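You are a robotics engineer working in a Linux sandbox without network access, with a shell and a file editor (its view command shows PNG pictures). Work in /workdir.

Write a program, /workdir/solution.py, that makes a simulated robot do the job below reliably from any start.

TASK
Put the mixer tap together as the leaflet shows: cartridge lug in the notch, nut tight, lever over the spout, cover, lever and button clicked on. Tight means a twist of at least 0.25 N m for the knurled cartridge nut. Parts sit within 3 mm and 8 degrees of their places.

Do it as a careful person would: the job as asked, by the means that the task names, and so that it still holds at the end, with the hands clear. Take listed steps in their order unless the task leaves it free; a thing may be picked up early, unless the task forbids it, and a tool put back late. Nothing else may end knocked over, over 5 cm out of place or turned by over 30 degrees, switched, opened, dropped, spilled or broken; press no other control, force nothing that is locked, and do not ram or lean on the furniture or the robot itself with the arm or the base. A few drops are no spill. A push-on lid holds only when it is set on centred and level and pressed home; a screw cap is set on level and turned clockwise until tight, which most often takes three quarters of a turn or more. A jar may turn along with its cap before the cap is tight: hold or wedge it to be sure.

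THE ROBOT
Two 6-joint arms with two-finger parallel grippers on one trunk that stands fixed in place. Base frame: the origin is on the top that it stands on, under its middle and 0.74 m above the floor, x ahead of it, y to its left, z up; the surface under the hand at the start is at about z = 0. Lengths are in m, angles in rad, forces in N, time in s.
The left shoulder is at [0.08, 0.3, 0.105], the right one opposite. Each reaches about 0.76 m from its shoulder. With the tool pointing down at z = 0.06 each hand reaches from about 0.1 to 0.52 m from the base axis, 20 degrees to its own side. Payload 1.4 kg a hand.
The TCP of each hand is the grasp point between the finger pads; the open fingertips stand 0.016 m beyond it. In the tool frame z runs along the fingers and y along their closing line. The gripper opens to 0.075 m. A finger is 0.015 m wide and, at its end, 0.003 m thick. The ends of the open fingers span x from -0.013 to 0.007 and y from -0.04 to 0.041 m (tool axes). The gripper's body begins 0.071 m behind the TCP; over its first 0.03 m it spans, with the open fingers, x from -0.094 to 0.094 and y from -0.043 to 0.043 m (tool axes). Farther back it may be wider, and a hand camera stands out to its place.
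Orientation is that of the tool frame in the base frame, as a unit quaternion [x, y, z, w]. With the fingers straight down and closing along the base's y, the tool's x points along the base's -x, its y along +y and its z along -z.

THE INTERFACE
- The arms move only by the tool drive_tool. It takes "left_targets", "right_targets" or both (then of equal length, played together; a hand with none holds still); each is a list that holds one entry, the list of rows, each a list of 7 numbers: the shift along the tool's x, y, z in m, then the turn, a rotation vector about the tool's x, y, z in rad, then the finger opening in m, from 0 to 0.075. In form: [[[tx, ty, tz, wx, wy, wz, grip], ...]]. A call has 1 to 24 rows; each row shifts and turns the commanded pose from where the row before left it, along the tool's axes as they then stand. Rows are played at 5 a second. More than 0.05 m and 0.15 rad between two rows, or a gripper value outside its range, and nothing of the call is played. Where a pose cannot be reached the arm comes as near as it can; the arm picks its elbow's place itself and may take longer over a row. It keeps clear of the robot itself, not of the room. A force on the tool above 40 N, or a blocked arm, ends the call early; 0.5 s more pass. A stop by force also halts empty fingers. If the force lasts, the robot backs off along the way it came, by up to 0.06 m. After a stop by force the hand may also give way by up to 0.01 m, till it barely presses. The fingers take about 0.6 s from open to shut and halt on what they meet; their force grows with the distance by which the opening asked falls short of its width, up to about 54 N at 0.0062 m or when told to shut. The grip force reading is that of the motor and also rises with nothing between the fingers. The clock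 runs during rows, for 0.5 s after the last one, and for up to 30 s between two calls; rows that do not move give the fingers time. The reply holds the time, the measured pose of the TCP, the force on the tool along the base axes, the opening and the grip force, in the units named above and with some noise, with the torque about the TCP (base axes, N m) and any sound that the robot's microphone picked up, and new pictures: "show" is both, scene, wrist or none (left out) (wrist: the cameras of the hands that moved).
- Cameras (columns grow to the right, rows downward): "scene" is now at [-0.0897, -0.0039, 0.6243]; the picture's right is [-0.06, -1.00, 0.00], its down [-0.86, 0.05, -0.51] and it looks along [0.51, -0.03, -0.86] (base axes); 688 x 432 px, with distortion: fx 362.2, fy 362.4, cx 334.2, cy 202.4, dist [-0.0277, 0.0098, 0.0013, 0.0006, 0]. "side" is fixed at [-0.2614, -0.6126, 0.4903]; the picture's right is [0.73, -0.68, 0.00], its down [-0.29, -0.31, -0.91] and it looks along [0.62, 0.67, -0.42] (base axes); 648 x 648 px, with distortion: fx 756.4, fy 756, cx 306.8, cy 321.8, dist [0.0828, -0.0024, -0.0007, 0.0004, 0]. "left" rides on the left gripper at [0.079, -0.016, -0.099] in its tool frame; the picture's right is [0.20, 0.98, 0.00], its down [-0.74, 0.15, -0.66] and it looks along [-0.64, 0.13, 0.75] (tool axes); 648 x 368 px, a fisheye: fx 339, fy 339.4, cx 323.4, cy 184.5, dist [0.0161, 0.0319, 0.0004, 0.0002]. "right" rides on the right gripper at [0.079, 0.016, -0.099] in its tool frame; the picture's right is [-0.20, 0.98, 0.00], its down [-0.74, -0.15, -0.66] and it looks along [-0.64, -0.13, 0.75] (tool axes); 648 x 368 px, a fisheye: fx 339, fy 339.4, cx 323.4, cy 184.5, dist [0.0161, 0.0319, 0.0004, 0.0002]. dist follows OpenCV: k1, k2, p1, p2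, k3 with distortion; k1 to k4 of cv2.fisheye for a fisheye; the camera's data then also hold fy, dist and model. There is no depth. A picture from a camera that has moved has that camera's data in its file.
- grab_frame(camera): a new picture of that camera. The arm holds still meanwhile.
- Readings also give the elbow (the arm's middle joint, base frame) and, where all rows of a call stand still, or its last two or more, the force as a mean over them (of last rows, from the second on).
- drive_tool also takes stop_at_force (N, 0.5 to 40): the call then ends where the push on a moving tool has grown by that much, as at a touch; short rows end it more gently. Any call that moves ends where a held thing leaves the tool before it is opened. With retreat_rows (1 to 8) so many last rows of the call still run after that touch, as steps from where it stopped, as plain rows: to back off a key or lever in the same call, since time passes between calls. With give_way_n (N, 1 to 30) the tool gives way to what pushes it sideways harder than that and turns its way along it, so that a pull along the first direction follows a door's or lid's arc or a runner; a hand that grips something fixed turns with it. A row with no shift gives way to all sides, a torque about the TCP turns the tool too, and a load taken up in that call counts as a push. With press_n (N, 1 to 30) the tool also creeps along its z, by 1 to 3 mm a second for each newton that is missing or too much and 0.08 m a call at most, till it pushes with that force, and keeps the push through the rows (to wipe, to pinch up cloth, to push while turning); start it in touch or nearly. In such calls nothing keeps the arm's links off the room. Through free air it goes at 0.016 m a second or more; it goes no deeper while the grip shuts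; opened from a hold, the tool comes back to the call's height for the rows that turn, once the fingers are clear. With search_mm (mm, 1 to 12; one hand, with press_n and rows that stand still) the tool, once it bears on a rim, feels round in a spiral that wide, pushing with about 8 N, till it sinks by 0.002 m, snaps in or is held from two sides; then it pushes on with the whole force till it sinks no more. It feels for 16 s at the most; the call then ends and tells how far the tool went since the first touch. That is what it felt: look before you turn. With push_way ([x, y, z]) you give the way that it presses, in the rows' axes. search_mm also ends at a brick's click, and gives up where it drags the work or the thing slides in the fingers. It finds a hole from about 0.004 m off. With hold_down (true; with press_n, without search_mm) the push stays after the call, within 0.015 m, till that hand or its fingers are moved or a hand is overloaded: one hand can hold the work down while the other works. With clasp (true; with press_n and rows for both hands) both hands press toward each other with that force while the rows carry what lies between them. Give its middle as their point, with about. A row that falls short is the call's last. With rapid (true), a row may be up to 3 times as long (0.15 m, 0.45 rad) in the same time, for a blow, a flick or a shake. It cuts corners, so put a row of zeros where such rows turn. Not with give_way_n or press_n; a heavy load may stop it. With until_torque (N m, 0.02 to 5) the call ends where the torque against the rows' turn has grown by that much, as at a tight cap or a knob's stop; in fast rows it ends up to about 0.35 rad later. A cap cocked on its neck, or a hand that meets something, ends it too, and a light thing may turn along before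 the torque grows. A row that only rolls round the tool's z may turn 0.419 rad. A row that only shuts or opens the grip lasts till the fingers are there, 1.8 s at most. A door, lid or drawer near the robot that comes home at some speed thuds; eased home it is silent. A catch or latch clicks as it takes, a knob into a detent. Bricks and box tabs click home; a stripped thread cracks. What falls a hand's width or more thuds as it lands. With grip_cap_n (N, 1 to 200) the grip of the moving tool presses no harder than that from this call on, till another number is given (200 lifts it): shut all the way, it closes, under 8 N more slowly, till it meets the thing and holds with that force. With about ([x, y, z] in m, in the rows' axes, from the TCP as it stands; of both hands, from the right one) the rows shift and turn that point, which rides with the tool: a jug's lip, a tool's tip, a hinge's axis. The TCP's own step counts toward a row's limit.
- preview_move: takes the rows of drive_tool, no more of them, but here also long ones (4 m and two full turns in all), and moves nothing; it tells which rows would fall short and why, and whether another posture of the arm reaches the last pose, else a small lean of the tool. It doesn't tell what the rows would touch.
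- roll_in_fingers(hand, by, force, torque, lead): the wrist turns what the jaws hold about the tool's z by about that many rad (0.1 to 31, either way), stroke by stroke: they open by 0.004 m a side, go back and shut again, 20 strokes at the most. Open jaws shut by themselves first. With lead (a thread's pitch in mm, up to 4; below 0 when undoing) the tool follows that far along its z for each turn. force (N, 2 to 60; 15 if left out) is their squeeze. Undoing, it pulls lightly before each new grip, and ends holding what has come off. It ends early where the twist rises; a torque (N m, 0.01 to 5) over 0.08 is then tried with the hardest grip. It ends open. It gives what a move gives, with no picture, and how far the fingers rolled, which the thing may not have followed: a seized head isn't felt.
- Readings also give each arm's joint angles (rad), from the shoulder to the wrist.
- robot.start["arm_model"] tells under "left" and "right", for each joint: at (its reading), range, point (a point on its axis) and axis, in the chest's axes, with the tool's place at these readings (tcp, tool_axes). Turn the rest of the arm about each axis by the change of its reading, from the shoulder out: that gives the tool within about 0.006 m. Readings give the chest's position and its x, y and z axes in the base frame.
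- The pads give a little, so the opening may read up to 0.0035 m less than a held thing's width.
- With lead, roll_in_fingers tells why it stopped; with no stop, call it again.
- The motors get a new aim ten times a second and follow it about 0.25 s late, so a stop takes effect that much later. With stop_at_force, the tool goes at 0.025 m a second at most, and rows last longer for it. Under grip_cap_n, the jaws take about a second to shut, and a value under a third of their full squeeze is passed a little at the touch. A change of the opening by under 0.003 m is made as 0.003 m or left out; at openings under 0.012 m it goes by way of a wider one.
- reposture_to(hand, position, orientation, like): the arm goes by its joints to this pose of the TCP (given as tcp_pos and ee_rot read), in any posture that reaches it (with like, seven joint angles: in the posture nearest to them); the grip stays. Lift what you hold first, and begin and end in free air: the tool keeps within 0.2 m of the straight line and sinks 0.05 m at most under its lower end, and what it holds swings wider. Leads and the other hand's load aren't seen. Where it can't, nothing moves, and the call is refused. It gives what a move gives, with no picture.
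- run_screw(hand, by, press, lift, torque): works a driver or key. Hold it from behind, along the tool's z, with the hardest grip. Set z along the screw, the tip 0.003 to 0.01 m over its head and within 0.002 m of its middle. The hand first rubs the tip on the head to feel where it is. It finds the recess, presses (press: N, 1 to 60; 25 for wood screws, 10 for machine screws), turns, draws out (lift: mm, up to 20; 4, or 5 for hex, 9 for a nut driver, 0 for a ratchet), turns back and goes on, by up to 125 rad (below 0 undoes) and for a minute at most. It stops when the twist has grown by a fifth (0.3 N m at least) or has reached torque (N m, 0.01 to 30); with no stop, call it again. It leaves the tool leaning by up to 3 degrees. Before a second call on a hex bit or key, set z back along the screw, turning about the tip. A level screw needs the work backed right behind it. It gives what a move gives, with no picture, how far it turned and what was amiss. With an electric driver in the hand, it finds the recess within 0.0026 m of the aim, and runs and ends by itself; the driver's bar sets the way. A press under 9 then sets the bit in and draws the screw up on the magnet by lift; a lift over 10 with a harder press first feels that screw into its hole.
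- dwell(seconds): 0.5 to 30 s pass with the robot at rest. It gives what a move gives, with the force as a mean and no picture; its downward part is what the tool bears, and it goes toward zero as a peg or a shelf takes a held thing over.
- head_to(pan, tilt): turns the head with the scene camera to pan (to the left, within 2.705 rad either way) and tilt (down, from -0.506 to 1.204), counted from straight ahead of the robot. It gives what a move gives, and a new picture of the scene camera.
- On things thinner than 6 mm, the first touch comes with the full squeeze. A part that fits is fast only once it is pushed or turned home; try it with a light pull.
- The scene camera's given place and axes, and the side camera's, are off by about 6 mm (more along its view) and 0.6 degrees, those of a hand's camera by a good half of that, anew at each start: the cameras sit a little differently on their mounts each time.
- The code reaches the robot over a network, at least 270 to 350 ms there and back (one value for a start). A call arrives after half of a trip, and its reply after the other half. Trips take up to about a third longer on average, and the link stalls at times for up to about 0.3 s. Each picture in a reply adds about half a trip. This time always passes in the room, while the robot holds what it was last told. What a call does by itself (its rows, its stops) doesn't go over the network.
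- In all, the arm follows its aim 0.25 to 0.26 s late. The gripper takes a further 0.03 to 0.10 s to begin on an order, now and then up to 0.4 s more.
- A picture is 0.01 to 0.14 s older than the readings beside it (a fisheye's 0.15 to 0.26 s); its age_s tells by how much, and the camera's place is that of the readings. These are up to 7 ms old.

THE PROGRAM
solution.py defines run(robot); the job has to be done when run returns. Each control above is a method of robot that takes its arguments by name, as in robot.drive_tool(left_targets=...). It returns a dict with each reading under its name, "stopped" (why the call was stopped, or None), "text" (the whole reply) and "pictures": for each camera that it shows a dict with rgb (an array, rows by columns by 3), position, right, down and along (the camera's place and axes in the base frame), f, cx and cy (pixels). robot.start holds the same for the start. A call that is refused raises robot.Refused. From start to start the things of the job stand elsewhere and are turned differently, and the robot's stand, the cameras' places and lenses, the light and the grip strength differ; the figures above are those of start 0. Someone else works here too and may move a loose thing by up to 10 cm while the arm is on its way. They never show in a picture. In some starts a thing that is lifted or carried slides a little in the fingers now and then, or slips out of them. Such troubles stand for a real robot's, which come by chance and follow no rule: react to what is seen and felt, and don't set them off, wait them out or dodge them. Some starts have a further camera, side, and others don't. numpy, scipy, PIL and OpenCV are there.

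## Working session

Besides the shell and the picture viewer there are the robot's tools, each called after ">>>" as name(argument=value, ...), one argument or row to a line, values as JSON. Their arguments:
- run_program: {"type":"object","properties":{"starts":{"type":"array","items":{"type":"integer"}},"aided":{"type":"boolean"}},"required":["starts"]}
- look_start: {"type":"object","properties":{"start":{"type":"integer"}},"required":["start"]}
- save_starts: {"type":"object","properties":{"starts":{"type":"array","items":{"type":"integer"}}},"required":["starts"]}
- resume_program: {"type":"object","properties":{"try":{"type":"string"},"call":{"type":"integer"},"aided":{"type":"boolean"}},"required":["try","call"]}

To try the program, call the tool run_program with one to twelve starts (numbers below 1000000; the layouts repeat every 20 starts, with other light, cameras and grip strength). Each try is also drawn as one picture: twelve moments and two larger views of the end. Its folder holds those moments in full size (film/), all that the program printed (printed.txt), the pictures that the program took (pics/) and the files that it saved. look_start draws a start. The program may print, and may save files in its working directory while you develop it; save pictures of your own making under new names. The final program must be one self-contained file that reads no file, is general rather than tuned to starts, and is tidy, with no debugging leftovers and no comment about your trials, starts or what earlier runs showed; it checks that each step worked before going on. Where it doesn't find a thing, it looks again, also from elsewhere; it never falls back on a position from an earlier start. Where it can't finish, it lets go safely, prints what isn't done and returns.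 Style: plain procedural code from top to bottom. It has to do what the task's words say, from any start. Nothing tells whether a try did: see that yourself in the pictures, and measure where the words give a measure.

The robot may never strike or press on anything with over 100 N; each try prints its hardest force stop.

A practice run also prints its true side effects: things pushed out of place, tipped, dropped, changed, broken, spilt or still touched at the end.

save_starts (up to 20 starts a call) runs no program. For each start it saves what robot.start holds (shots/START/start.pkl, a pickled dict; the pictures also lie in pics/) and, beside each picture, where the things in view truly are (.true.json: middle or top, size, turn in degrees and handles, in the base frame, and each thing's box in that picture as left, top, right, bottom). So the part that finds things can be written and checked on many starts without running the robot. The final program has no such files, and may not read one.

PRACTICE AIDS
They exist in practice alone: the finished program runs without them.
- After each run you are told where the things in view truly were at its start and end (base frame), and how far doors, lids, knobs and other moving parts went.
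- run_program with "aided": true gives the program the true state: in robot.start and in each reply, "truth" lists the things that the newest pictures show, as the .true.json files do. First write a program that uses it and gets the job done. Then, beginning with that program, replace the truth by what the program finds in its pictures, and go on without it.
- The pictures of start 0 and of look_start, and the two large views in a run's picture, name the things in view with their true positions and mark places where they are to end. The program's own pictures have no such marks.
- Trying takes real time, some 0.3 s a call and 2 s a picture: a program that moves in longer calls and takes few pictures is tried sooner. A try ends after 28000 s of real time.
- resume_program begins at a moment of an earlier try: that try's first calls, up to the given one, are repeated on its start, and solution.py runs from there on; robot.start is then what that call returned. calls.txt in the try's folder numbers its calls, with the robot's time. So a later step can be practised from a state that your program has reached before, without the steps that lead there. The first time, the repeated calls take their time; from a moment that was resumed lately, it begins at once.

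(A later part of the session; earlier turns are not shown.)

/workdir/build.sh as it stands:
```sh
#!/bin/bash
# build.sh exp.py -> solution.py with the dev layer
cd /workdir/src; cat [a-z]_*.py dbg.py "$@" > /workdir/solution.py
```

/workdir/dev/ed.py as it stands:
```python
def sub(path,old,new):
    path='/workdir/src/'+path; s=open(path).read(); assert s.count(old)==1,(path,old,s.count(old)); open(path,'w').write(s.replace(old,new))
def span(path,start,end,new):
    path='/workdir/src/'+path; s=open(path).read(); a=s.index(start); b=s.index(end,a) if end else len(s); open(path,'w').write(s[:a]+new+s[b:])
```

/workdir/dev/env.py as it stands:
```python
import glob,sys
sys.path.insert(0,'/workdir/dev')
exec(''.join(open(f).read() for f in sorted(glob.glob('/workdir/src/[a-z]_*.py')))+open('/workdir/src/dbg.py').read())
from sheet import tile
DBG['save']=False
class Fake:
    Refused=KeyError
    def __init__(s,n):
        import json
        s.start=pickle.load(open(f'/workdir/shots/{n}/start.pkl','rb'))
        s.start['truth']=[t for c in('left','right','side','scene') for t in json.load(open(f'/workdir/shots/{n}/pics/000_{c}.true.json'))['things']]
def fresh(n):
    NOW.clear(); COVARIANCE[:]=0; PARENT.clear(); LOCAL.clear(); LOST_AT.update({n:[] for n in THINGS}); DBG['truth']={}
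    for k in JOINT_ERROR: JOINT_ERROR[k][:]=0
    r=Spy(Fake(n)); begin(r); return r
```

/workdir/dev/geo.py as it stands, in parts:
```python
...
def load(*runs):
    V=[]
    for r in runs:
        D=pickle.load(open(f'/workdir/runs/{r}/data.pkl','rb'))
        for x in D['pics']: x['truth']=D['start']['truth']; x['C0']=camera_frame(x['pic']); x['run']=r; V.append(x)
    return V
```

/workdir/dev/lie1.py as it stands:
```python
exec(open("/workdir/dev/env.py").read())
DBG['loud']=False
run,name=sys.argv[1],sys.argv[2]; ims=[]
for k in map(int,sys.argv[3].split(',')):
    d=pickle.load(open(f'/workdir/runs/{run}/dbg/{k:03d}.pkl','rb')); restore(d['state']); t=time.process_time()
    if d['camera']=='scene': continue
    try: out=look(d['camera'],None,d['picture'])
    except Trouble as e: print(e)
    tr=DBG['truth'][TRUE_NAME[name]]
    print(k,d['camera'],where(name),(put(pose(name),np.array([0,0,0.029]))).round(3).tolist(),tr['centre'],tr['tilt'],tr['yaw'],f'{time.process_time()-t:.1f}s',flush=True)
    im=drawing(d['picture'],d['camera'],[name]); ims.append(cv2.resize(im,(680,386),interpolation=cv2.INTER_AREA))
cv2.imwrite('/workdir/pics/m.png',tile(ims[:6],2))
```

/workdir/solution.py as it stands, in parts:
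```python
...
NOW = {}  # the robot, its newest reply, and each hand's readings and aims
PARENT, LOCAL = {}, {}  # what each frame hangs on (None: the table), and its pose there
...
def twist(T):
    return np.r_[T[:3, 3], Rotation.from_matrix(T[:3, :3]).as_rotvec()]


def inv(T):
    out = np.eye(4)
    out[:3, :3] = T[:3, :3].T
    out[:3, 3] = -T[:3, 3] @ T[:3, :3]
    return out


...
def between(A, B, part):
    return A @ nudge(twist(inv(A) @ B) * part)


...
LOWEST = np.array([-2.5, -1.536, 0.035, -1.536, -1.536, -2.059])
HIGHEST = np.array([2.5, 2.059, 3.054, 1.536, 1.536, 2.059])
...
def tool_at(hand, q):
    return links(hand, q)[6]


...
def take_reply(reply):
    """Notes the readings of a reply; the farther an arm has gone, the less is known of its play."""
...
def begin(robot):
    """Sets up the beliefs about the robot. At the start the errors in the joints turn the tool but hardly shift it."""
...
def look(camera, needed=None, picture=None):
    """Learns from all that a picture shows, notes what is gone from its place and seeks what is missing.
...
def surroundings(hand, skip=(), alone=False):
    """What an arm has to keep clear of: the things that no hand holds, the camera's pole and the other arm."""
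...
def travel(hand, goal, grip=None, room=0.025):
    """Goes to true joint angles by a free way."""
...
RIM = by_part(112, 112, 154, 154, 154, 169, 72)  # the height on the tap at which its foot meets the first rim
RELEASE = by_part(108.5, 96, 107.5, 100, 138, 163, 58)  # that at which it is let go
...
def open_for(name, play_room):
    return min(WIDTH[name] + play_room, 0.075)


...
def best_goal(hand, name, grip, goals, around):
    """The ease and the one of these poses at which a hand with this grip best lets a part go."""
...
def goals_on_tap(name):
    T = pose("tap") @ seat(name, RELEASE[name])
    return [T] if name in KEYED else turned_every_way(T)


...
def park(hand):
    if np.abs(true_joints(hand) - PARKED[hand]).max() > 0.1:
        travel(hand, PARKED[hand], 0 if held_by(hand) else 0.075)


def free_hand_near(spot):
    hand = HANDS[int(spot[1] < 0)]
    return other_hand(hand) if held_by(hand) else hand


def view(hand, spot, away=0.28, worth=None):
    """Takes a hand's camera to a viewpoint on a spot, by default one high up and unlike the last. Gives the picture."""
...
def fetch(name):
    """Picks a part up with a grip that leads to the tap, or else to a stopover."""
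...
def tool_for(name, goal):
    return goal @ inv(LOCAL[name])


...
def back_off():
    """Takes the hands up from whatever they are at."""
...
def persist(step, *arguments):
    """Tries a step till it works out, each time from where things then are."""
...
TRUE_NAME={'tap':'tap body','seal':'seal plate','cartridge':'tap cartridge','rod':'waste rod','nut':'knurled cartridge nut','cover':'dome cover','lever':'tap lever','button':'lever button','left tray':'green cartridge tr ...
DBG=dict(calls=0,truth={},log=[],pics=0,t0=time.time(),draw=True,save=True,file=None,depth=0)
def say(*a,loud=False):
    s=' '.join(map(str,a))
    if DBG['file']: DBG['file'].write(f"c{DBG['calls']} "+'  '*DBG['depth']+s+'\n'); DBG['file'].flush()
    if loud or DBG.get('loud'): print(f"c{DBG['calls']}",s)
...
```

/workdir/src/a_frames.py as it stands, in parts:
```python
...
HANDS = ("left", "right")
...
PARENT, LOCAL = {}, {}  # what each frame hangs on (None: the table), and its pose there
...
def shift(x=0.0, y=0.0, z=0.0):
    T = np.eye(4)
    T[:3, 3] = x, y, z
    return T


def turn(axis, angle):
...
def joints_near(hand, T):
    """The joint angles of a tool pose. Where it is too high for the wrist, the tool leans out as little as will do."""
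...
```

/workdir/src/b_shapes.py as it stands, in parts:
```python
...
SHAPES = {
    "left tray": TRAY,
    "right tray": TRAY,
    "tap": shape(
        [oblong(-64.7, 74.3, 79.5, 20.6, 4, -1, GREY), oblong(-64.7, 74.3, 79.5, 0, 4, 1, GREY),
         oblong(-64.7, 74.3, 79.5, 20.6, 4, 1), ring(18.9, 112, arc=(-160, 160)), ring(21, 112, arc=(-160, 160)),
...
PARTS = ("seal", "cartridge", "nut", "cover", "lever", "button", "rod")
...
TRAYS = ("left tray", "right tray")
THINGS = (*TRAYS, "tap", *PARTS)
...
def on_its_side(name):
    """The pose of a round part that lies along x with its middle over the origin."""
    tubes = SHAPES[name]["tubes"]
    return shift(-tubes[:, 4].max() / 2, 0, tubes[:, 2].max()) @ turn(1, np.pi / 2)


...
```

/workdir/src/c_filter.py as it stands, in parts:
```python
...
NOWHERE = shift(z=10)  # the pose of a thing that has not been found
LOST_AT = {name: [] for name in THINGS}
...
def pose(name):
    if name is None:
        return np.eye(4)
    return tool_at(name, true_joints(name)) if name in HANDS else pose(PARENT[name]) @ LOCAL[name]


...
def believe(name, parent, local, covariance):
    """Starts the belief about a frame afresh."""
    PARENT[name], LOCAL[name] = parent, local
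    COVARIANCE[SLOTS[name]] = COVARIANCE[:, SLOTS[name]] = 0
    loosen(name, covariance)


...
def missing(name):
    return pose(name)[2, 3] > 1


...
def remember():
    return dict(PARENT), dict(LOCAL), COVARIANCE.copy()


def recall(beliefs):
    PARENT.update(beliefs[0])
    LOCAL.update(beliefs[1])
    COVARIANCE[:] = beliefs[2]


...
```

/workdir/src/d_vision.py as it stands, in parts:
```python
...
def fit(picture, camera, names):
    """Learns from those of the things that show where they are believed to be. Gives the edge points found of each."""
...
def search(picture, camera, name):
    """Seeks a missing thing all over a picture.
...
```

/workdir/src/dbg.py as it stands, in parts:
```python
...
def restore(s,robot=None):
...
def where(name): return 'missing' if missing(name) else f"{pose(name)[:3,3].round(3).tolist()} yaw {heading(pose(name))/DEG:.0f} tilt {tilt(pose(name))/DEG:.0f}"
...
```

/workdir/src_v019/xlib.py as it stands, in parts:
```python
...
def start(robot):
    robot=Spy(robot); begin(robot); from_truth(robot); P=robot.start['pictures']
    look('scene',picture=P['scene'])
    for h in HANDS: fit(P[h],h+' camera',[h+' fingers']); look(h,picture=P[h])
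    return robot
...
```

```bash
cd /workdir; cat > /tmp/e.py <<'EOF'
exec(open('/workdir/dev/ed.py').read())
sub('b_shapes.py','''    """The pose of a round part that lies along x with its middle over the origin."""
    tubes = SHAPES[name]["tubes"]
    return shift(-tubes[:, 4].max() / 2, 0, tubes[:, 2].max()) @ turn(1, np.pi / 2)''','''    """The pose of a round part that lies along x with its middle over the origin, any lug out of sight below."""
    tubes = SHAPES[name]["tubes"]
    return shift(tubes[:, 4].max() / 2, 0, tubes[:, 2].max()) @ turn(1, -np.pi / 2)''')
EOF
python3 /tmp/e.py; python3 dev/lie1.py 023_start47 cartridge 21,22,23,24,26,27,25,28,29,31,32,33,34,35,36 | grep -v found
cat > dev/fp1.py <<'EOF'
# false positives: a part that is on the tap or in a hand is declared lost and sought in pictures
exec(open("/workdir/dev/env.py").read())
import random; random.seed(int(sys.argv[1])); files=glob.glob('/workdir/runs/023_start*/dbg/*.pkl'); random.shuffle(files); n=0; t=time.time()
for f in files[:int(sys.argv[2])]:
    if 'start47' in f: continue
    d=pickle.load(open(f,'rb')); restore(d['state'])
    if d['camera']=='scene' or missing('tap') or any(map(missing,TRAYS)): continue
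    picture=d['picture']; camera=d['camera']+' camera'; fit(picture,camera,[n for n in THINGS if PARENT[n] not in HANDS]); b=remember()
    for name in PARTS:
        if PARENT[name]=='tap' and PARTS.index(name)<=3 and any(PARENT[p]=='tap' for p in PARTS[PARTS.index(name)+1:]) or name in('button','rod') and PARENT[name] is None and not missing(name):
            old=pose(name); LOST_AT[name]=[np.array([0.3,-0.1+0.4*random.uniform(-1,1),0.1])]; believe(name,None,NOWHERE,0)
            if name in('button','rod'): SHAPES['ghost']=None; del SHAPES['ghost']
            search(picture,camera,name); n+=1
            if not missing(name) and np.linalg.norm((pose(name)-old)[:2,3])>0.012: print(f[14:],name,where(name),flush=True)
            recall(b); LOST_AT[name]=[]
print(n,'searches',time.time()-t)
EOF
(python3 dev/fp1.py 1 70 > /tmp/p1.txt 2>&1 & python3 dev/fp1.py 2 70 > /tmp/p2.txt 2>&1; wait); grep -v "^c[0-9]* found" /tmp/p1.txt /tmp/p2.txt | cut -c13-
```

```text
21 left [0.371, 0.067, 0.025] yaw -118 tilt 93 [0.342, 0.065, 0.023] [0.342, 0.063, 0.021] 90 94.0 3.4s
22 left [0.372, 0.066, 0.024] yaw -152 tilt 94 [0.343, 0.064, 0.021] [0.342, 0.063, 0.021] 90 94.0 2.9s
23 left [0.373, 0.067, 0.023] yaw -137 tilt 94 [0.344, 0.065, 0.02] [0.342, 0.063, 0.021] 90 94.0 2.7s
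24 left [0.372, 0.068, 0.026] yaw -13 tilt 90 [0.343, 0.067, 0.026] [0.342, 0.063, 0.021] 90 94.0 3.5s
26 right missing [0.0, 0.0, 10.029] [0.342, 0.063, 0.021] 90 94.0 3.0s
27 left [0.372, 0.067, 0.025] yaw -95 tilt 91 [0.343, 0.065, 0.025] [0.342, 0.063, 0.021] 90 94.0 2.7s
25 right missing [0.0, 0.0, 10.029] [0.342, 0.063, 0.021] 90 94.0 2.7s
28 right missing [0.0, 0.0, 10.029] [0.342, 0.063, 0.021] 90 94.0 2.5s
29 right missing [0.0, 0.0, 10.029] [0.342, 0.063, 0.021] 90 94.0 3.1s
31 left [0.372, 0.068, 0.025] yaw -166 tilt 95 [0.343, 0.065, 0.022] [0.342, 0.063, 0.021] 90 94.0 2.8s
32 left [0.371, 0.067, 0.024] yaw -115 tilt 94 [0.342, 0.064, 0.023] [0.342, 0.063, 0.021] 90 94.0 2.8s
33 left [0.375, 0.068, 0.021] yaw -178 tilt 95 [0.346, 0.067, 0.019] [0.342, 0.063, 0.021] 90 94.0 3.0s
34 left [0.371, 0.068, 0.025] yaw -32 tilt 89 [0.342, 0.066, 0.026] [0.342, 0.063, 0.021] 90 94.0 2.8s
35 right missing [0.0, 0.0, 10.029] [0.342, 0.063, 0.021] 90 94.0 2.5s
36 right missing [0.0, 0.0, 10.029] [0.342, 0.063, 0.021] 90 94.0 2.3s
023_start45/dbg/067.pkl rod [0.5, -0.248, 0.012] yaw 89 tilt 93
023_start51/dbg/022.pkl rod [0.406, -0.181, 0.011] yaw -89 tilt 97
023_start41/dbg/045.pkl button [0.218, -0.29, 0.013] yaw 52 tilt 87
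023_start41/dbg/045.pkl rod [0.37, -0.399, 0.007] yaw -82 tilt 92
023_start54/dbg/022.pkl rod [0.324, -0.166, 0.006] yaw -2 tilt 92
023_start45/dbg/048.pkl rod [0.418, -0.165, 0.006] yaw 0 tilt 91
023_start50/dbg/066.pkl rod [0.449, -0.084, 0.025] yaw 96 tilt 90
023_start45/dbg/050.pkl button [0.356, -0.012, 0.158] yaw -34 tilt 25
023_start45/dbg/050.pkl rod [0.423, -0.165, 0.006] yaw 0 tilt 92
023_start45/dbg/035.pkl rod [0.505, 0.201, 0.013] yaw 90 tilt 92
023_start48/dbg/033.pkl button [0.209, -0.238, 0.015] yaw 79 tilt 89
023_start48/dbg/065.pkl rod [0.405, -0.193, 0.011] yaw -92 tilt 91
023_start51/dbg/027.pkl rod [0.221, 0.307, 0.013] yaw 2 tilt 88
023_start50/dbg/038.pkl rod [0.506, 0.223, 0.013] yaw 87 tilt 98
023_start46/dbg/060.pkl rod [0.303, -0.118, 0.009] yaw 1 tilt 91
023_start53/dbg/020.pkl rod [0.504, 0.194, 0.012] yaw 88 tilt 95
023_start41/dbg/017.pkl rod [0.326, 0.125, 0.006] yaw -3 tilt 92
023_start53/dbg/058.pkl rod [0.503, 0.258, 0.013] yaw -87 tilt 91
023_start46/dbg/023.pkl rod [0.203, 0.365, 0.008] yaw 2 tilt 90
023_start53/dbg/010.pkl rod [0.377, 0.125, 0.009] yaw 0 tilt 93
023_start50/dbg/053.pkl nut [0.409, -0.168, 0.024] yaw -91 tilt 90
023_start50/dbg/053.pkl rod [0.422, -0.345, 0.013] yaw -179 tilt 89
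023_start45/dbg/039.pkl rod [0.508, 0.213, 0.008] yaw 88 tilt 95
023_start52/dbg/036.pkl rod [0.138, 0.155, 0.012] yaw -90 tilt 90
023_start46/dbg/016.pkl rod [0.41, -0.207, 0.012] yaw 87 tilt 94
023_start45/dbg/032.pkl rod [0.396, 0.126, 0.006] yaw 2 tilt 97
023_start54/dbg/038.pkl rod [0.133, 0.129, 0.012] yaw 91 tilt 90
023_start48/dbg/006.pkl rod [0.209, -0.121, 0.013] yaw 2 tilt 90
023_start53/dbg/019.pkl rod [0.508, 0.22, 0.008] yaw -88 tilt 94
023_start49/dbg/055.pkl rod [0.316, -0.169, 0.012] yaw 179 tilt 89
023_start50/dbg/037.pkl rod [0.506, 0.217, 0.013] yaw 87 tilt 98
023_start45/dbg/054.pkl rod [0.432, -0.345, 0.012] yaw -2 tilt 92
191 searches 214.51074981689453
023_start49/dbg/028.pkl button [0.208, -0.291, 0.014] yaw 104 tilt 88
023_start48/dbg/032.pkl rod [0.316, -0.114, 0.007] yaw 180 tilt 89
023_start53/dbg/006.pkl rod [0.503, -0.304, 0.013] yaw 89 tilt 90
023_start48/dbg/054.pkl rod [0.29, 0.176, 0.006] yaw -0 tilt 94
023_start46/dbg/022.pkl rod [0.189, 0.359, 0.013] yaw 177 tilt 88
023_start41/dbg/061.pkl rod [0.136, 0.19, 0.012] yaw 90 tilt 96
023_start53/dbg/035.pkl rod [0.386, 0.125, 0.008] yaw 0 tilt 93
023_start48/dbg/053.pkl rod [0.413, 0.014, 0.006] yaw 89 tilt 90
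023_start54/dbg/015.pkl button [0.21, -0.292, 0.013] yaw -87 tilt 91
023_start54/dbg/015.pkl rod [0.405, -0.178, 0.011] yaw -90 tilt 91
023_start51/dbg/063.pkl rod [0.372, -0.275, 0.018] yaw -90 tilt 89
023_start48/dbg/025.pkl rod [0.231, 0.184, 0.012] yaw -179 tilt 91
023_start54/dbg/057.pkl button [0.21, -0.29, 0.013] yaw -84 tilt 91
023_start52/dbg/005.pkl rod [0.404, 0.183, 0.012] yaw 87 tilt 95
023_start51/dbg/070.pkl rod [0.405, 0.187, 0.012] yaw 87 tilt 96
023_start53/dbg/048.pkl rod [0.503, 0.255, 0.013] yaw -87 tilt 95
023_start46/dbg/023.pkl rod [0.188, 0.358, 0.013] yaw 177 tilt 88
023_start52/dbg/021.pkl rod [0.281, -0.164, 0.008] yaw -180 tilt 90
023_start51/dbg/078.pkl rod [0.405, 0.208, 0.012] yaw 88 tilt 96
023_start50/dbg/011.pkl rod [0.39, -0.164, 0.007] yaw -180 tilt 90
023_start53/dbg/027.pkl rod [0.354, -0.163, 0.008] yaw 179 tilt 90
023_start48/dbg/041.pkl rod [0.315, -0.114, 0.007] yaw 178 tilt 90
023_start45/dbg/054.pkl rod [0.441, -0.345, 0.012] yaw -2 tilt 91
023_start54/dbg/032.pkl button [0.21, -0.291, 0.014] yaw -88 tilt 90
023_start54/dbg/032.pkl rod [0.405, -0.17, 0.011] yaw -91 tilt 91
023_start46/dbg/034.pkl rod [0.382, -0.112, 0.008] yaw -1 tilt 89
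023_start51/dbg/082.pkl rod [0.328, -0.352, 0.01] yaw -1 tilt 91
023_start45/dbg/049.pkl rod [0.417, 0.126, 0.007] yaw 179 tilt 90
023_start41/dbg/017.pkl rod [0.409, 0.262, 0.01] yaw -88 tilt 91
023_start52/dbg/019.pkl button [0.281, -0.038, 0.145] yaw 77 tilt 8
023_start49/dbg/048.pkl rod [0.132, 0.135, 0.007] yaw 91 tilt 96
023_start41/dbg/060.pkl rod [0.399, -0.259, 0.012] yaw 89 tilt 91
023_start48/dbg/005.pkl rod [0.224, -0.114, 0.007] yaw -180 tilt 89
023_start50/dbg/018.pkl rod [0.425, 0.13, 0.01] yaw -2 tilt 96
023_start52/dbg/003.pkl rod [0.403, 0.281, 0.012] yaw -89 tilt 91
023_start51/dbg/040.pkl rod [0.322, 0.124, 0.006] yaw 2 tilt 93
201 searches 214.49975967407227
```

```bash
cd /workdir; grep -H "slipped\|SLID" runs/02[0-3]_start*/log.txt runs/019*/log.txt | cut -c6-150; grep -H "LOSE" runs/023_start*/log.txt | awk '{print $1,$3,$4,$5,$6}' | cut -c6-
```

```text
021_start2/log.txt:c368     SLID rod [0. 0. 0. 0. 0. 0.] 0.00 pic 69
021_start3/log.txt:c438   SLID rod [-13.4  -2.9   0.9   0.8  -3.2  -1.4] 0.73 pic 75
021_start3/log.txt:c440     SLID rod [-3.5 -0.5  1.8  0.1 -1.9 -0.3] 0.72 pic 76
023_start41/log.txt:c304     SLID lever [ 0.2  1.1  0.4 -2.1 -0.3 -3.6] 0.68 pic 53
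023_start45/log.txt:c457   SLID lever [0. 0. 0. 0. 0. 0.] 0.48 pic 62
023_start46/log.txt:c66     SLID seal [ 2.1  0.1  2.2 -0.1  2.4  0. ] 0.75 pic 19
023_start47/log.txt:c64   TROUBLE fit_part cartridge the cartridge slipped out of the fingers
023_start48/log.txt:c288     SLID lever [0. 0. 0. 0. 0. 0.] 0.55 pic 53
023_start48/log.txt:c290   SLID lever [-1.   0.6  0.3  1.6 -3.2  3.4] 0.68 pic 54
023_start49/log.txt:c419   TROUBLE fit_part lever the lever slipped out of the fingers
023_start50/log.txt:c410     SLID button [-2.8  0.2 -0.6  0.3  0.1 -0.2] 0.78 pic 70
023_start51/log.txt:c66   TROUBLE fit_part cartridge the cartridge slipped out of the fingers
023_start51/log.txt:c136   SLID nut [ 0.9 -0.1  3.9  0.2 -3.5 -0.2] 0.80 pic 38
023_start54/log.txt:c299     SLID lever [0. 0. 0. 0. 0. 0.] 0.50 pic 55
023_start47/log.txt:c6 tap [0.407, -0.155, 0.0]
023_start47/log.txt:c64 cartridge [0.381, 0.023, 0.143]
023_start48/log.txt:c8 tap [0.272, 0.038, -0.0]
023_start49/log.txt:c419 lever [0.251, -0.226, 0.054]
023_start51/log.txt:c66 cartridge [0.284, 0.002, 0.134]
023_start51/log.txt:c76 cartridge [0.271, 0.252, 0.005]
023_start51/log.txt:c585 rod [0.318, 0.03, 0.035]grep: runs/019*/log.txt: No such file or directory
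```

```bash
cd /workdir; cat > src/x2.py <<'EOF'


def main(robot):
    begin(robot); persist(calibrate); R=np.random.default_rng(int(abs(robot.start['left_tcp_pos'][0]*1e4+robot.start['right_tcp_pos'][2]*1e7)))
    globals()['search']=lambda *a:None
    out=[]
    for name in ('rod','button','cover','lever','nut','seal'):
        try:
            if missing(name): continue
            fetch(name); hand=PARENT[name]
            comfort,goal=best_goal(hand,name,inv(LOCAL[name]),goals_on_tap(name),surroundings(hand,alone=True))
            q=joints_near(hand,tool_for(name,shift(z=RIM[name]+0.02-RELEASE[name])@goal))
            real=globals()['play']; frac=R.uniform(0.15,0.75)
            def cut(hand,aims,grip=None,**k):
                rows=[]; n=max(int(len(aims)*frac)-3,0)
                for i,a in enumerate(np.clip(aims,LOWEST,HIGHEST)):
                    here,goal=tool_at(hand,NOW[hand+' aim']),tool_at(hand,a); d=twist(inv(here)@goal)
                    count=int(max(np.linalg.norm(d[:3])/0.048,np.linalg.norm(d[3:])/0.145))+1; way=[between(here,goal,j/count) for j in range(count+1)]
                    rows+=[[*twist(inv(x)@y).tolist(),0 if i<n else open_for(name,0.01)] for x,y in zip(way,way[1:])]; NOW[hand+' aim']=a
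                for f in range(0,len(rows),24): take_reply(robot.drive_tool(**{hand+'_targets':[rows[f:f+24]]}))
                NOW[hand+' grip']=open_for(name,0.01)
            globals()['play']=cut
            try: travel(hand,q)
            finally: globals()['play']=real
            believe(name,None,NOWHERE,0); park(hand); look('scene'); t=DBG['truth'][TRUE_NAME[name]]
            k0=DBG['pics']
            for i in range(6 if name=='rod' else 1):
                h=free_hand_near(t['centre']); look(h,picture=view(h,(*t['centre'][:2],0.02),0.24)); t=DBG['truth'][TRUE_NAME[name]]
            say('DROPPED',name,f'{frac:.2f}',t['centre'],t['foot_top_z'],'tilt',t['tilt'],'yaw',t['yaw'],'pics',k0,DBG['pics']-1,loud=True)
        except Trouble as e:
            say('T',name,e,loud=True)
            for h in HANDS: back_off(h)
EOF
./build.sh x2.py; python3 -c "import ast;ast.parse(open('/workdir/solution.py').read())"
```

```text
(no output)
```

>>> run_program(
  starts=[1,2,5,8,12,15],
  aided=true,
)

```text
start 1: the program ran to its end; ended at 302 s after 122 calls; force stops 0; side effects: none; picture: runs/025_start1/film.png
truly, at the start (base frame, m): tap body middle [0.234, 0.001, 0.056], turned -71.0 degrees; seal plate middle [0.185, 0.185, 0.011], turned -90.0 degrees; tap cartridge middle [0.26, 0.253, 0.034], turned -180.0 degrees; waste rod middle [0.36, -0.305, 0.053], turned -90.0 degrees; knurled cartridge nut middle [0.35, 0.19, 0.017], turned -90.0 degrees; dome cover middle [0.345, -0.22, 0.024], turned -90.0 degrees; tap lever middle [0.217, -0.225, 0.021], turned -90.0 degrees; lever button middle [0.21, -0.305, 0.011], turned -90.0 degrees; green lever tray middle [0.27, -0.26, 0.02], turned -90.0 degrees; green cartridge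 tray middle [0.27, 0.22, 0.006], turned -90.0 degrees; mixer tap leaflet middle [0.517, -0.02, 0.133], turned -90.0 degrees
truly, at the end (base frame, m): tap body middle [0.234, 0.001, 0.056], turned -71.0 degrees; seal plate middle [0.227, 0.075, 0.028], turned -46.0 degrees; tap cartridge middle [0.26, 0.253, 0.034], turned 180.0 degrees; waste rod middle [0.359, -0.306, 0.053], turned -90.0 degrees; knurled cartridge nut middle [0.335, 0.028, 0.025], turned 106.0 degrees; dome cover middle [0.322, -0.154, 0.027], turned -62.0 degrees; tap lever middle [0.217, -0.225, 0.021], turned -90.0 degrees; lever button middle [0.245, -0.267, 0.011], turned -89.0 degrees; green cartridge tray middle [0.27, 0.22, 0.006], turned -90.0 degrees; mixer tap leaflet middle [0.517, -0.02, 0.133], turned -90.0 degrees; green lever tray middle [0.27, -0.26, 0.02], turned -90.0 degrees
c45 DROPPED rod 0.18 [0.359, -0.306, 0.053] [0.005, 0.101] tilt 2 yaw -90.0 pics 11 16
c65 DROPPED button 0.38 [0.245, -0.267, 0.011] [0.005, 0.016] tilt 0 yaw -89.0 pics 21 21
c80 DROPPED cover 0.35 [0.322, -0.154, 0.027] [-0.003, 0.057] tilt 19 yaw -62.0 pics 26 26
c89 ! drive_tool left hand out of reach, approached as far as the arm can: row 1 (row 1: the arm would meet the robot's body; short by 0.014 m and 0.035 rad)
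c89 TROUBLE fetch lever the left arm was stopped (out of reach)
c89 T lever the left arm was stopped (out of reach)
c108 DROPPED nut 0.62 [0.335, 0.028, 0.025] [-0.005, 0.056] tilt 90 yaw 106.0 pics 33 33
c118 ! drive_tool heard: thud
c122 DROPPED seal 0.71 [0.227, 0.075, 0.028] [0.022, 0.034] tilt 0 yaw -46.0 pics 38 38
c122 == end: sim 301s real 306s cpu 32s pics 39

start 2: the program ran to its end; ended at 319 s after 133 calls; force stops 0; side effects: none; picture: runs/025_start2/film.png
truly, at the start (base frame, m): tap body middle [0.286, -0.004, 0.056], turned -74.0 degrees; seal plate middle [0.235, 0.185, 0.011], turned -90.0 degrees; tap cartridge middle [0.31, 0.253, 0.034], turned -180.0 degrees; waste rod middle [0.41, -0.305, 0.053], turned -90.0 degrees; knurled cartridge nut middle [0.4, 0.19, 0.017], turned -90.0 degrees; dome cover middle [0.395, -0.22, 0.024], turned -90.0 degrees; tap lever middle [0.267, -0.225, 0.021], turned -90.0 degrees; lever button middle [0.26, -0.305, 0.011], turned -90.0 degrees; green lever tray middle [0.32, -0.26, 0.02], turned -90.0 degrees; green cartridge tray middle [0.32, 0.22, 0.006], turned -90.0 degrees; mixer tap leaflet middle [0.572, -0.006, 0.133], turned -90.0 degrees; blue bulb tray middle [0.52, -0.524, -0.184], turned -90.0 degrees
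truly, at the end (base frame, m): tap body middle [0.286, -0.004, 0.056], turned -74.0 degrees; seal plate middle [0.237, 0.173, 0.011], turned -142.0 degrees; tap cartridge middle [0.31, 0.253, 0.034], turned 180.0 degrees; waste rod middle [0.456, -0.089, 0.005], turned -150.0 degrees; knurled cartridge nut middle [0.442, 0.156, 0.021], turned 130.0 degrees; dome cover middle [0.244, -0.119, 0.019], turned 18.0 degrees; tap lever middle [0.275, -0.166, 0.029], turned -121.0 degrees; lever button middle [0.384, -0.182, 0.011], turned 172.0 degrees; green cartridge tray middle [0.32, 0.22, 0.006], turned -90.0 degrees; green lever tray middle [0.32, -0.26, 0.02], turned -90.0 degrees; mixer tap leaflet middle [0.572, -0.006, 0.133], turned -90.0 degrees
c52 DROPPED rod 0.48 [0.422, -0.121, 0.005] [-0.007, 0.018] tilt 87 yaw 62.0 pics 11 16
c63 ! drive_tool heard: thud
c67 DROPPED button 0.54 [0.384, -0.182, 0.011] [0.005, 0.016] tilt 180 yaw 172.0 pics 21 21
c87 DROPPED cover 0.60 [0.262, -0.154, 0.027] [-0.003, 0.057] tilt 19 yaw 30.0 pics 26 26
c102 DROPPED lever 0.56 [0.275, -0.166, 0.029] [0.003, 0.054] tilt 12 yaw -121.0 pics 31 31
c118 DROPPED nut 0.66 [0.442, 0.156, 0.021] [0.003, 0.039] tilt 9 yaw 130.0 pics 36 36
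c133 DROPPED seal 0.43 [0.237, 0.173, 0.011] [0.005, 0.017] tilt 180 yaw -142.0 pics 41 41
c133 == end: sim 318s real 325s cpu 33s pics 42

start 5: the program ran to its end; ended at 327 s after 126 calls; force stops 0; side effects: none; picture: runs/025_start5/film.png
truly, at the start (base frame, m): tap body middle [0.376, -0.026, 0.056], turned 59.0 degrees; seal plate middle [0.285, 0.185, 0.011], turned -90.0 degrees; tap cartridge middle [0.36, 0.253, 0.034], turned -180.0 degrees; waste rod middle [0.46, -0.305, 0.053], turned -90.0 degrees; knurled cartridge nut middle [0.45, 0.19, 0.017], turned -90.0 degrees; dome cover middle [0.445, -0.22, 0.024], turned -90.0 degrees; tap lever middle [0.317, -0.225, 0.021], turned -90.0 degrees; lever button middle [0.31, -0.305, 0.011], turned -90.0 degrees; green lever tray middle [0.37, -0.26, 0.02], turned -90.0 degrees; green cartridge tray middle [0.37, 0.22, 0.006], turned -90.0 degrees; mixer tap leaflet middle [0.617, -0.02, 0.133], turned -90.0 degrees
truly, at the end (base frame, m): tap body middle [0.376, -0.026, 0.056], turned 59.0 degrees; seal plate middle [0.306, 0.084, 0.006], turned -85.0 degrees; tap cartridge middle [0.36, 0.253, 0.034], turned -180.0 degrees; waste rod middle [0.229, -0.113, 0.005], turned -39.0 degrees; knurled cartridge nut middle [0.477, 0.172, 0.017], turned 129.0 degrees; dome cover middle [0.343, -0.138, 0.028], turned -58.0 degrees; tap lever middle [0.364, -0.167, 0.022], turned 37.0 degrees; lever button middle [0.426, -0.272, 0.014], turned -123.0 degrees; green cartridge tray middle [0.37, 0.22, 0.006], turned -90.0 degrees; mixer tap leaflet middle [0.617, -0.02, 0.133], turned -90.0 degrees; green lever tray middle [0.37, -0.26, 0.02], turned -90.0 degrees
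c27 ! drive_tool heard: thud, thud
c44 DROPPED rod 0.72 [0.229, -0.113, 0.005] [-0.005, 0.016] tilt 87 yaw -39.0 pics 11 16
c59 DROPPED button 0.60 [0.426, -0.272, 0.014] [0.001, 0.028] tilt 90 yaw -123.0 pics 21 21
c73 DROPPED cover 0.70 [0.356, -0.142, 0.022] [-0.007, 0.051] tilt 163 yaw -51.0 pics 26 26
c89 DROPPED lever 0.67 [0.364, -0.167, 0.022] [-0.011, 0.055] tilt 19 yaw 37.0 pics 31 31
c111 DROPPED nut 0.48 [0.477, 0.172, 0.017] [0.005, 0.029] tilt 180 yaw 129.0 pics 36 36
c122 ! drive_tool heard: thud
c126 DROPPED seal 0.53 [0.306, 0.084, 0.006] [0.0, 0.012] tilt 180 yaw -85.0 pics 41 41
c126 == end: sim 327s real 330s cpu 36s pics 42

start 8: the program ran to its end; ended at 282 s after 121 calls; force stops 0; side effects: none; picture: runs/025_start8/film.png
truly, at the start (base frame, m): tap body middle [0.249, 0.041, 0.056], turned -98.0 degrees; seal plate middle [0.185, 0.235, 0.011], turned -90.0 degrees; tap cartridge middle [0.26, 0.303, 0.034], turned -180.0 degrees; waste rod middle [0.36, -0.255, 0.053], turned -90.0 degrees; knurled cartridge nut middle [0.35, 0.24, 0.017], turned -90.0 degrees; dome cover middle [0.345, -0.17, 0.024], turned -90.0 degrees; tap lever middle [0.217, -0.175, 0.021], turned -90.0 degrees; lever button middle [0.21, -0.255, 0.011], turned -90.0 degrees; green cartridge tray middle [0.27, 0.27, 0.006], turned -90.0 degrees; green lever tray middle [0.27, -0.21, 0.02], turned -90.0 degrees; mixer tap leaflet middle [0.517, 0.03, 0.133], turned -90.0 degrees; blue sleeve tray middle [0.47, 0.534, -0.189], turned -90.0 degrees; fluted sleeve middle [0.382, 0.579, -0.177], turned -90.0 degrees; fluted sleeve middle [0.47, 0.579, -0.177], turned -90.0 degrees; fluted sleeve middle [0.558, 0.579, -0.177], turned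 -90.0 degrees
truly, at the end (base frame, m): tap body middle [0.249, 0.041, 0.056], turned -98.0 degrees; seal plate middle [0.186, 0.234, 0.011], turned -90.0 degrees; tap cartridge middle [0.26, 0.303, 0.034], turned 180.0 degrees; waste rod middle [0.312, -0.117, 0.014], turned -51.0 degrees; knurled cartridge nut middle [0.354, 0.216, 0.017], turned -86.0 degrees; dome cover middle [0.345, -0.17, 0.024], turned -90.0 degrees; tap lever middle [0.249, -0.072, 0.016], turned -91.0 degrees; lever button middle [0.297, -0.208, 0.011], turned -91.0 degrees; green cartridge tray middle [0.27, 0.27, 0.006], turned -90.0 degrees; green lever tray middle [0.27, -0.21, 0.02], turned -90.0 degrees
c30 ! drive_tool heard: thud
c46 DROPPED rod 0.74 [0.311, -0.117, 0.014] [0.003, 0.024] tilt 92 yaw -53.0 pics 11 16
c50 LOSE button [0.211, -0.255, 0.005] yaw 45 tilt 0 pic 17
c50 TROUBLE fetch button the button is not where it was
c50 T button the button is not where it was
c65 TROUBLE fetch cover the fingers do not get round the cover
c65 T cover the fingers do not get round the cover
c88 DROPPED lever 0.61 [0.249, -0.072, 0.016] [0.0, 0.031] tilt 0 yaw -91.0 pics 24 24
c105 DROPPED nut 0.40 [0.354, 0.216, 0.017] [0.005, 0.029] tilt 0 yaw -86.0 pics 29 29
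c121 T seal the left hand finds no viewpoint
c121 == end: sim 281s real 280s cpu 30s pics 34

start 12: the program ran to its end; ended at 274 s after 108 calls; force stops 0; side effects: mx lever is still touched; picture: runs/025_start12/film.png
truly, at the start (base frame, m): tap body middle [0.287, -0.015, 0.056], turned 166.0 degrees; seal plate middle [0.185, 0.185, 0.011], turned -90.0 degrees; tap cartridge middle [0.26, 0.253, 0.034], turned -180.0 degrees; waste rod middle [0.36, -0.305, 0.053], turned -90.0 degrees; knurled cartridge nut middle [0.35, 0.19, 0.017], turned -90.0 degrees; dome cover middle [0.345, -0.22, 0.024], turned -90.0 degrees; tap lever middle [0.217, -0.225, 0.021], turned -90.0 degrees; lever button middle [0.21, -0.305, 0.011], turned -90.0 degrees; green lever tray middle [0.27, -0.26, 0.02], turned -90.0 degrees; green cartridge tray middle [0.27, 0.22, 0.006], turned -90.0 degrees; mixer tap leaflet middle [0.517, -0.02, 0.133], turned -90.0 degrees; globe bulb middle [0.382, -0.564, -0.15], turned -90.0 degrees; globe bulb middle [0.47, -0.564, -0.15], turned -90.0 degrees; blue bulb tray middle [0.47, -0.524, -0.184], turned -90.0 degrees; globe bulb middle [0.558, -0.564, -0.15], turned -90.0 degrees
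truly, at the end (base frame, m): tap body middle [0.287, -0.015, 0.056], turned 166.0 degrees; seal plate middle [0.235, 0.076, 0.006], turned -10.0 degrees; tap cartridge middle [0.26, 0.253, 0.034], turned 180.0 degrees; waste rod middle [0.359, -0.304, 0.053], turned -94.0 degrees; knurled cartridge nut middle [0.347, 0.191, 0.017], turned -90.0 degrees; dome cover middle [0.298, -0.276, 0.024], turned -90.0 degrees; tap lever middle [0.314, -0.411, 0.326], turned -87.0 degrees; lever button middle [0.243, -0.263, 0.011], turned -70.0 degrees; green cartridge tray middle [0.27, 0.22, 0.006], turned -90.0 degrees; mixer tap leaflet middle [0.517, -0.02, 0.133], turned -90.0 degrees; green lever tray middle [0.27, -0.26, 0.02], turned -90.0 degrees
c44 DROPPED rod 0.23 [0.359, -0.304, 0.053] [0.005, 0.101] tilt 3 yaw -94.0 pics 11 16
c60 DROPPED button 0.36 [0.242, -0.263, 0.011] [0.005, 0.016] tilt 0 yaw -70.0 pics 21 21
c62 LOSE cover [0.345, -0.22, 0.005] yaw 125 tilt 0 pic 22
c62 TROUBLE fetch cover the cover is not where it was
c62 T cover the cover is not where it was
c77 T lever the right arm cannot reach there
c81 SLID lever [0. 0. 0. 0. 0. 0.] 0.00 pic 26
c81 BADFIT lever  e[ 3.9  2.7 48.5] y10 t35/35 pic 26
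c83 SLID lever [0. 0. 0. 0. 0. 0.] 0.00 pic 27
c83 BADFIT lever  e[ 3.8  2.4 48.7] y10 t35/35 pic 27
c88 SLID lever [0. 0. 0. 0. 0. 0.] 0.00 pic 28
c88 BADFIT lever  e[ 3.8  2.2 48.9] y10 t35/35 pic 28
c93 SLID lever [0. 0. 0. 0. 0. 0.] 0.00 pic 30
c93 BADFIT lever  e[ 3.5  2.5 49.5] y10 t35/35 pic 30
c93 DROPPED nut 0.24 [0.347, 0.191, 0.017] [0.005, 0.029] tilt 0 yaw -90.0 pics 30 30
c95 SLID lever [0. 0. 0. 0. 0. 0.] 0.00 pic 31
c95 BADFIT lever  e[ 3.5  2.6 49.5] y10 t35/35 pic 31
c97 SLID lever [0. 0. 0. 0. 0. 0.] 0.00 pic 32
c97 BADFIT lever  e[ 3.5  2.8 49.6] y10 t35/35 pic 32
c103 SLID lever [0. 0. 0. 0. 0. 0.] 0.00 pic 33
c103 BADFIT lever  e[ 3.5  2.8 48.7] y10 t35/35 pic 33
c104 ! drive_tool heard: thud
c108 SLID lever [0. 0. 0. 0. 0. 0.] 0.00 pic 35
c108 BADFIT lever  e[ 3.4  1.9 48.7] y10 t35/35 pic 35
c108 DROPPED seal 0.62 [0.235, 0.076, 0.006] [0.0, 0.012] tilt 180 yaw -10.0 pics 35 35
c108 == end: sim 274s real 323s cpu 35s pics 36

start 15: the program ran to its end; ended at 303 s after 124 calls; force stops 0; side effects: none; picture: runs/025_start15/film.png
truly, at the start (base frame, m): tap body middle [0.3, -0.039, 0.056], turned -79.0 degrees; seal plate middle [0.185, 0.185, 0.011], turned -90.0 degrees; tap cartridge middle [0.26, 0.253, 0.034], turned -180.0 degrees; waste rod middle [0.36, -0.305, 0.053], turned -90.0 degrees; knurled cartridge nut middle [0.35, 0.19, 0.017], turned -90.0 degrees; dome cover middle [0.345, -0.22, 0.024], turned -90.0 degrees; tap lever middle [0.217, -0.225, 0.021], turned -90.0 degrees; lever button middle [0.21, -0.305, 0.011], turned -90.0 degrees; green lever tray middle [0.27, -0.26, 0.02], turned -90.0 degrees; green cartridge tray middle [0.27, 0.22, 0.006], turned -90.0 degrees; mixer tap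 leaflet middle [0.517, -0.02, 0.133], turned -90.0 degrees
truly, at the end (base frame, m): tap body middle [0.3, -0.039, 0.056], turned -79.0 degrees; seal plate middle [0.212, 0.15, 0.011], turned -97.0 degrees; tap cartridge middle [0.26, 0.253, 0.034], turned -180.0 degrees; waste rod middle [0.364, -0.186, 0.013], turned -79.0 degrees; knurled cartridge nut middle [0.349, 0.19, 0.017], turned -90.0 degrees; dome cover middle [0.345, -0.224, 0.024], turned -91.0 degrees; tap lever middle [0.218, -0.225, 0.021], turned -90.0 degrees; lever button middle [0.305, -0.216, 0.011], turned -94.0 degrees; green cartridge tray middle [0.27, 0.22, 0.006], turned -90.0 degrees; mixer tap leaflet middle [0.517, -0.02, 0.133], turned -90.0 degrees; green lever tray middle [0.27, -0.26, 0.02], turned -90.0 degrees
c31 ! drive_tool heard: thud
c48 DROPPED rod 0.59 [0.364, -0.185, 0.013] [0.003, 0.023] tilt 91 yaw -79.0 pics 11 16
c58 ! drive_tool heard: thud
c62 DROPPED button 0.64 [0.305, -0.216, 0.011] [0.005, 0.016] tilt 0 yaw -94.0 pics 21 21
c76 DROPPED cover 0.18 [0.345, -0.224, 0.024] [0.005, 0.042] tilt 0 yaw -91.0 pics 26 26
c91 TROUBLE fetch lever the fingers do not get round the lever
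c91 T lever the fingers do not get round the lever
c109 DROPPED nut 0.19 [0.349, 0.19, 0.017] [0.005, 0.029] tilt 0 yaw -90.0 pics 33 33
c124 DROPPED seal 0.38 [0.212, 0.15, 0.011] [0.005, 0.017] tilt 0 yaw -97.0 pics 38 38
c124 == end: sim 302s real 304s cpu 29s pics 39
```

```bash
cd /workdir; cat dev/calls.py; sed -n '/fetch cover/,/T cover/p' runs/025_start8/log.txt | cut -c1-220; python3 dev/calls.py 025_start8 52 65 right; sed -n '/fetch lever/,/T lever/p' runs/025_start15/log.txt | cut -c1-220;  python3 dev/calls.py 025_start15 78 91 right
```

```text
exec(open("/workdir/dev/env.py").read())
run,a,b,hand=sys.argv[1],int(sys.argv[2]),int(sys.argv[3]),sys.argv[4]
log=pickle.load(open(f'/workdir/runs/{run}/log.pkl','rb'))
pk={}
for f in sorted(glob.glob(f'/workdir/runs/{run}/dbg/*.pkl')):
    k=int(f[-7:-4]); 
    s=pickle.load(open(f,'rb'))['state']
    if s['calls']>b+5: break
    if s['calls']>=a-30: pk[s['calls']]=s
restore(pk[max([c for c in pk if c<=a] or [min(pk)])])
for e in log:
    if a<=e['call']<=b and 'time_s' in e['r']:
        if e['call']-1 in pk: restore(pk[e['call']-1])
        r=e['r']; take_reply(r); q=NOW[hand+' joints']; rows=e['k'].get(hand+'_targets',[[]])[0]
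        cl=clearance(hand,true_joints(hand),NOW[hand+' opening'],surroundings(hand),None)
        print(e['call'],e['n'][:5],len(rows),f"t{r['time_s']:.0f}",(q/DEG).round(1),'tcp',(pose(hand)[:3,3]*1000).round(1),'F',r[hand+'_wrist_force'],'w',r[hand+'_gripper_width'],'g',r[hand+'_grasp_force'],'cl',round(cl.min()*1000),cl.argmin(),{k:v for k,v in e['k'].items() if 'targets' not in k and k not in('position','like','orientation')} or '')
c53 fetch cover
c53   grip cover left lean 25 yaw -65
c55   pic 18 left 0.1s: right t 0.83/47|cover 0.77/131 e[0.7 0.3 0.1] t0/0|lever 0.75/71
c57   pic 19 left 0.1s: right t 0.78/36|cover 0.74/128 e[0.7 0.3 0.1] t0/0|lever 0.70/101
c65   TROUBLE fetch cover the fingers do not get round the cover
c65 T cover the fingers do not get round the cover
52 drive 0 t155 [-19.7  -6.3  63.   81.1  -0.2   2.6] tcp [ 328.1 -404.7  356.2] F [0.5, -0.4, 0.0] w 0.0745 g 0.1 cl 75 1 
53 drive 0 t157 [-19.7  -6.3  63.   81.1  -0.2   2.6] tcp [ 328.  -404.7  356.3] F [-0.6, -0.4, -0.4] w 0.0745 g 0.0 cl 57 1 
54 drive 0 t160 [-19.7  -6.3  63.   81.1  -0.2   2.6] tcp [ 328.  -404.7  356.4] F [0.1, -0.1, -0.8] w 0.0745 g 0.0 cl 100 2 
56 drive 0 t163 [-19.7  -6.3  63.   81.1  -0.2   2.6] tcp [ 328.1 -404.6  356.3] F [0.6, 0.2, -1.4] w 0.0745 g 0.0 cl 100 2 
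58 drive 0 t165 [-19.7  -6.3  63.   81.1  -0.2   2.6] tcp [ 327.9 -404.9  356.4] F [0.4, 0.6, -0.3] w 0.0745 g 0.0 cl 100 2 
59 drive 0 t167 [-19.7  -6.3  63.   81.1  -0.2   2.6] tcp [ 327.9 -404.9  356.4] F [-0.4, 0.2, -0.5] w 0.0745 g 0.0 cl 100 2 
60 drive 0 t168 [-19.7  -6.3  63.   81.1  -0.2   2.6] tcp [ 327.9 -404.9  356.4] F [0.4, 0.3, -0.1] w 0.0745 g 0.1 cl 100 2 
61 drive 0 t169 [-19.7  -6.4  63.   81.1  -0.2   2.6] tcp [ 327.9 -404.9  356.4] F [-0.4, -0.2, -0.4] w 0.0745 g 0.1 cl 100 2 
62 drive 0 t170 [-19.7  -6.4  63.   81.1  -0.2   2.6] tcp [ 327.9 -404.8  356.4] F [1.1, 0.1, 0.8] w 0.0745 g 0.1 cl 100 2 
63 drive 0 t172 [-19.7  -6.4  63.   81.1  -0.2   2.6] tcp [ 327.8 -404.8  356.4] F [-0.4, 0.6, 1.4] w 0.0745 g 0.1 cl 100 2 
64 drive 0 t173 [-19.7  -6.4  63.   81.1  -0.2   2.6] tcp [ 327.8 -404.8  356.4] F [0.1, -0.1, -0.1] w 0.0745 g 0.1 cl 100 2 
65 drive 0 t174 [-19.7  -6.3  62.9  81.1  -0.2   2.6] tcp [ 327.9 -404.8  356.7] F [0.4, 0.4, 0.1] w 0.0745 g 0.1 cl 100 2 
c76 fetch lever
c76   grip lever left lean 35 yaw -30
c81   pic 27 left 0.2s: right t 0.72/56|tap 0.55/73|lever 0.59/102 e[-0.1 -1.2 -0.1] y-0 t0/0
c83   pic 28 left 0.1s: right t 0.72/56|tap 0.42/54|lever 0.62/122 e[-0.1 -1.2 -0.1] y-0 t0/0
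c91   TROUBLE fetch lever the fingers do not get round the lever
c91 T lever the fingers do not get round the lever
78 drive 4 t204 [-19.8  -6.1  63.4  80.2  -1.7  -2.4] tcp [ 332.7 -405.9  352.5] F [-0.5, 0.0, -1.3] w 0.0749 g 0.1 cl 100 2 
79 drive 0 t210 [-19.8  -6.1  63.3  80.2  -1.7  -2.4] tcp [ 332.6 -406.1  353. ] F [-0.6, 0.8, -1.1] w 0.0749 g 0.0 cl 100 2 
80 drive 0 t212 [-19.9  -6.1  63.3  80.2  -1.7  -2.4] tcp [ 332.6 -406.3  353. ] F [-0.7, 0.1, -0.5] w 0.0749 g 0.0 cl 73 1 
82 drive 0 t215 [-19.9  -6.   63.2  80.2  -1.7  -2.4] tcp [ 332.5 -406.6  353.4] F [0.1, 0.4, -1.3] w 0.0749 g 0.1 cl 87 1 
84 drive 0 t217 [-19.9  -6.   63.2  80.2  -1.7  -2.4] tcp [ 332.7 -406.5  353.4] F [-0.4, 0.1, -1.1] w 0.0749 g 0.1 cl 89 1 
85 drive 0 t218 [-19.9  -6.   63.2  80.2  -1.7  -2.4] tcp [ 332.7 -406.5  353.4] F [-1.0, 0.7, -1.4] w 0.0749 g 0.1 cl 89 1 
86 drive 0 t220 [-19.9  -6.   63.2  80.2  -1.6  -2.4] tcp [ 332.7 -406.4  353.5] F [0.3, 0.6, -1.8] w 0.0749 g 0.0 cl 89 1 
87 drive 0 t221 [-19.9  -6.1  63.2  80.2  -1.6  -2.4] tcp [ 332.6 -406.4  353.6] F [1.1, 0.4, -1.2] w 0.0749 g 0.1 cl 88 1 
88 drive 0 t222 [-19.9  -6.   63.1  80.2  -1.6  -2.4] tcp [ 332.7 -406.5  353.9] F [-0.9, -0.2, -2.2] w 0.0749 g 0.0 cl 88 1 
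89 drive 0 t223 [-19.9  -6.   63.1  80.2  -1.6  -2.4] tcp [ 332.7 -406.5  353.9] F [-0.2, 0.1, -0.4] w 0.0749 g 0.1 cl 88 1 
90 drive 0 t224 [-19.9  -6.   63.1  80.2  -1.6  -2.4] tcp [ 332.6 -406.5  353.9] F [-0.5, 0.1, -0.6] w 0.0749 g 0.0 cl 89 1 
91 drive 0 t226 [-19.9  -6.   63.1  80.2  -1.6  -2.4] tcp [ 332.7 -406.5  353.9] F [0.6, -0.1, -1.2] w 0.0749 g 0.1 cl 88 1 
```

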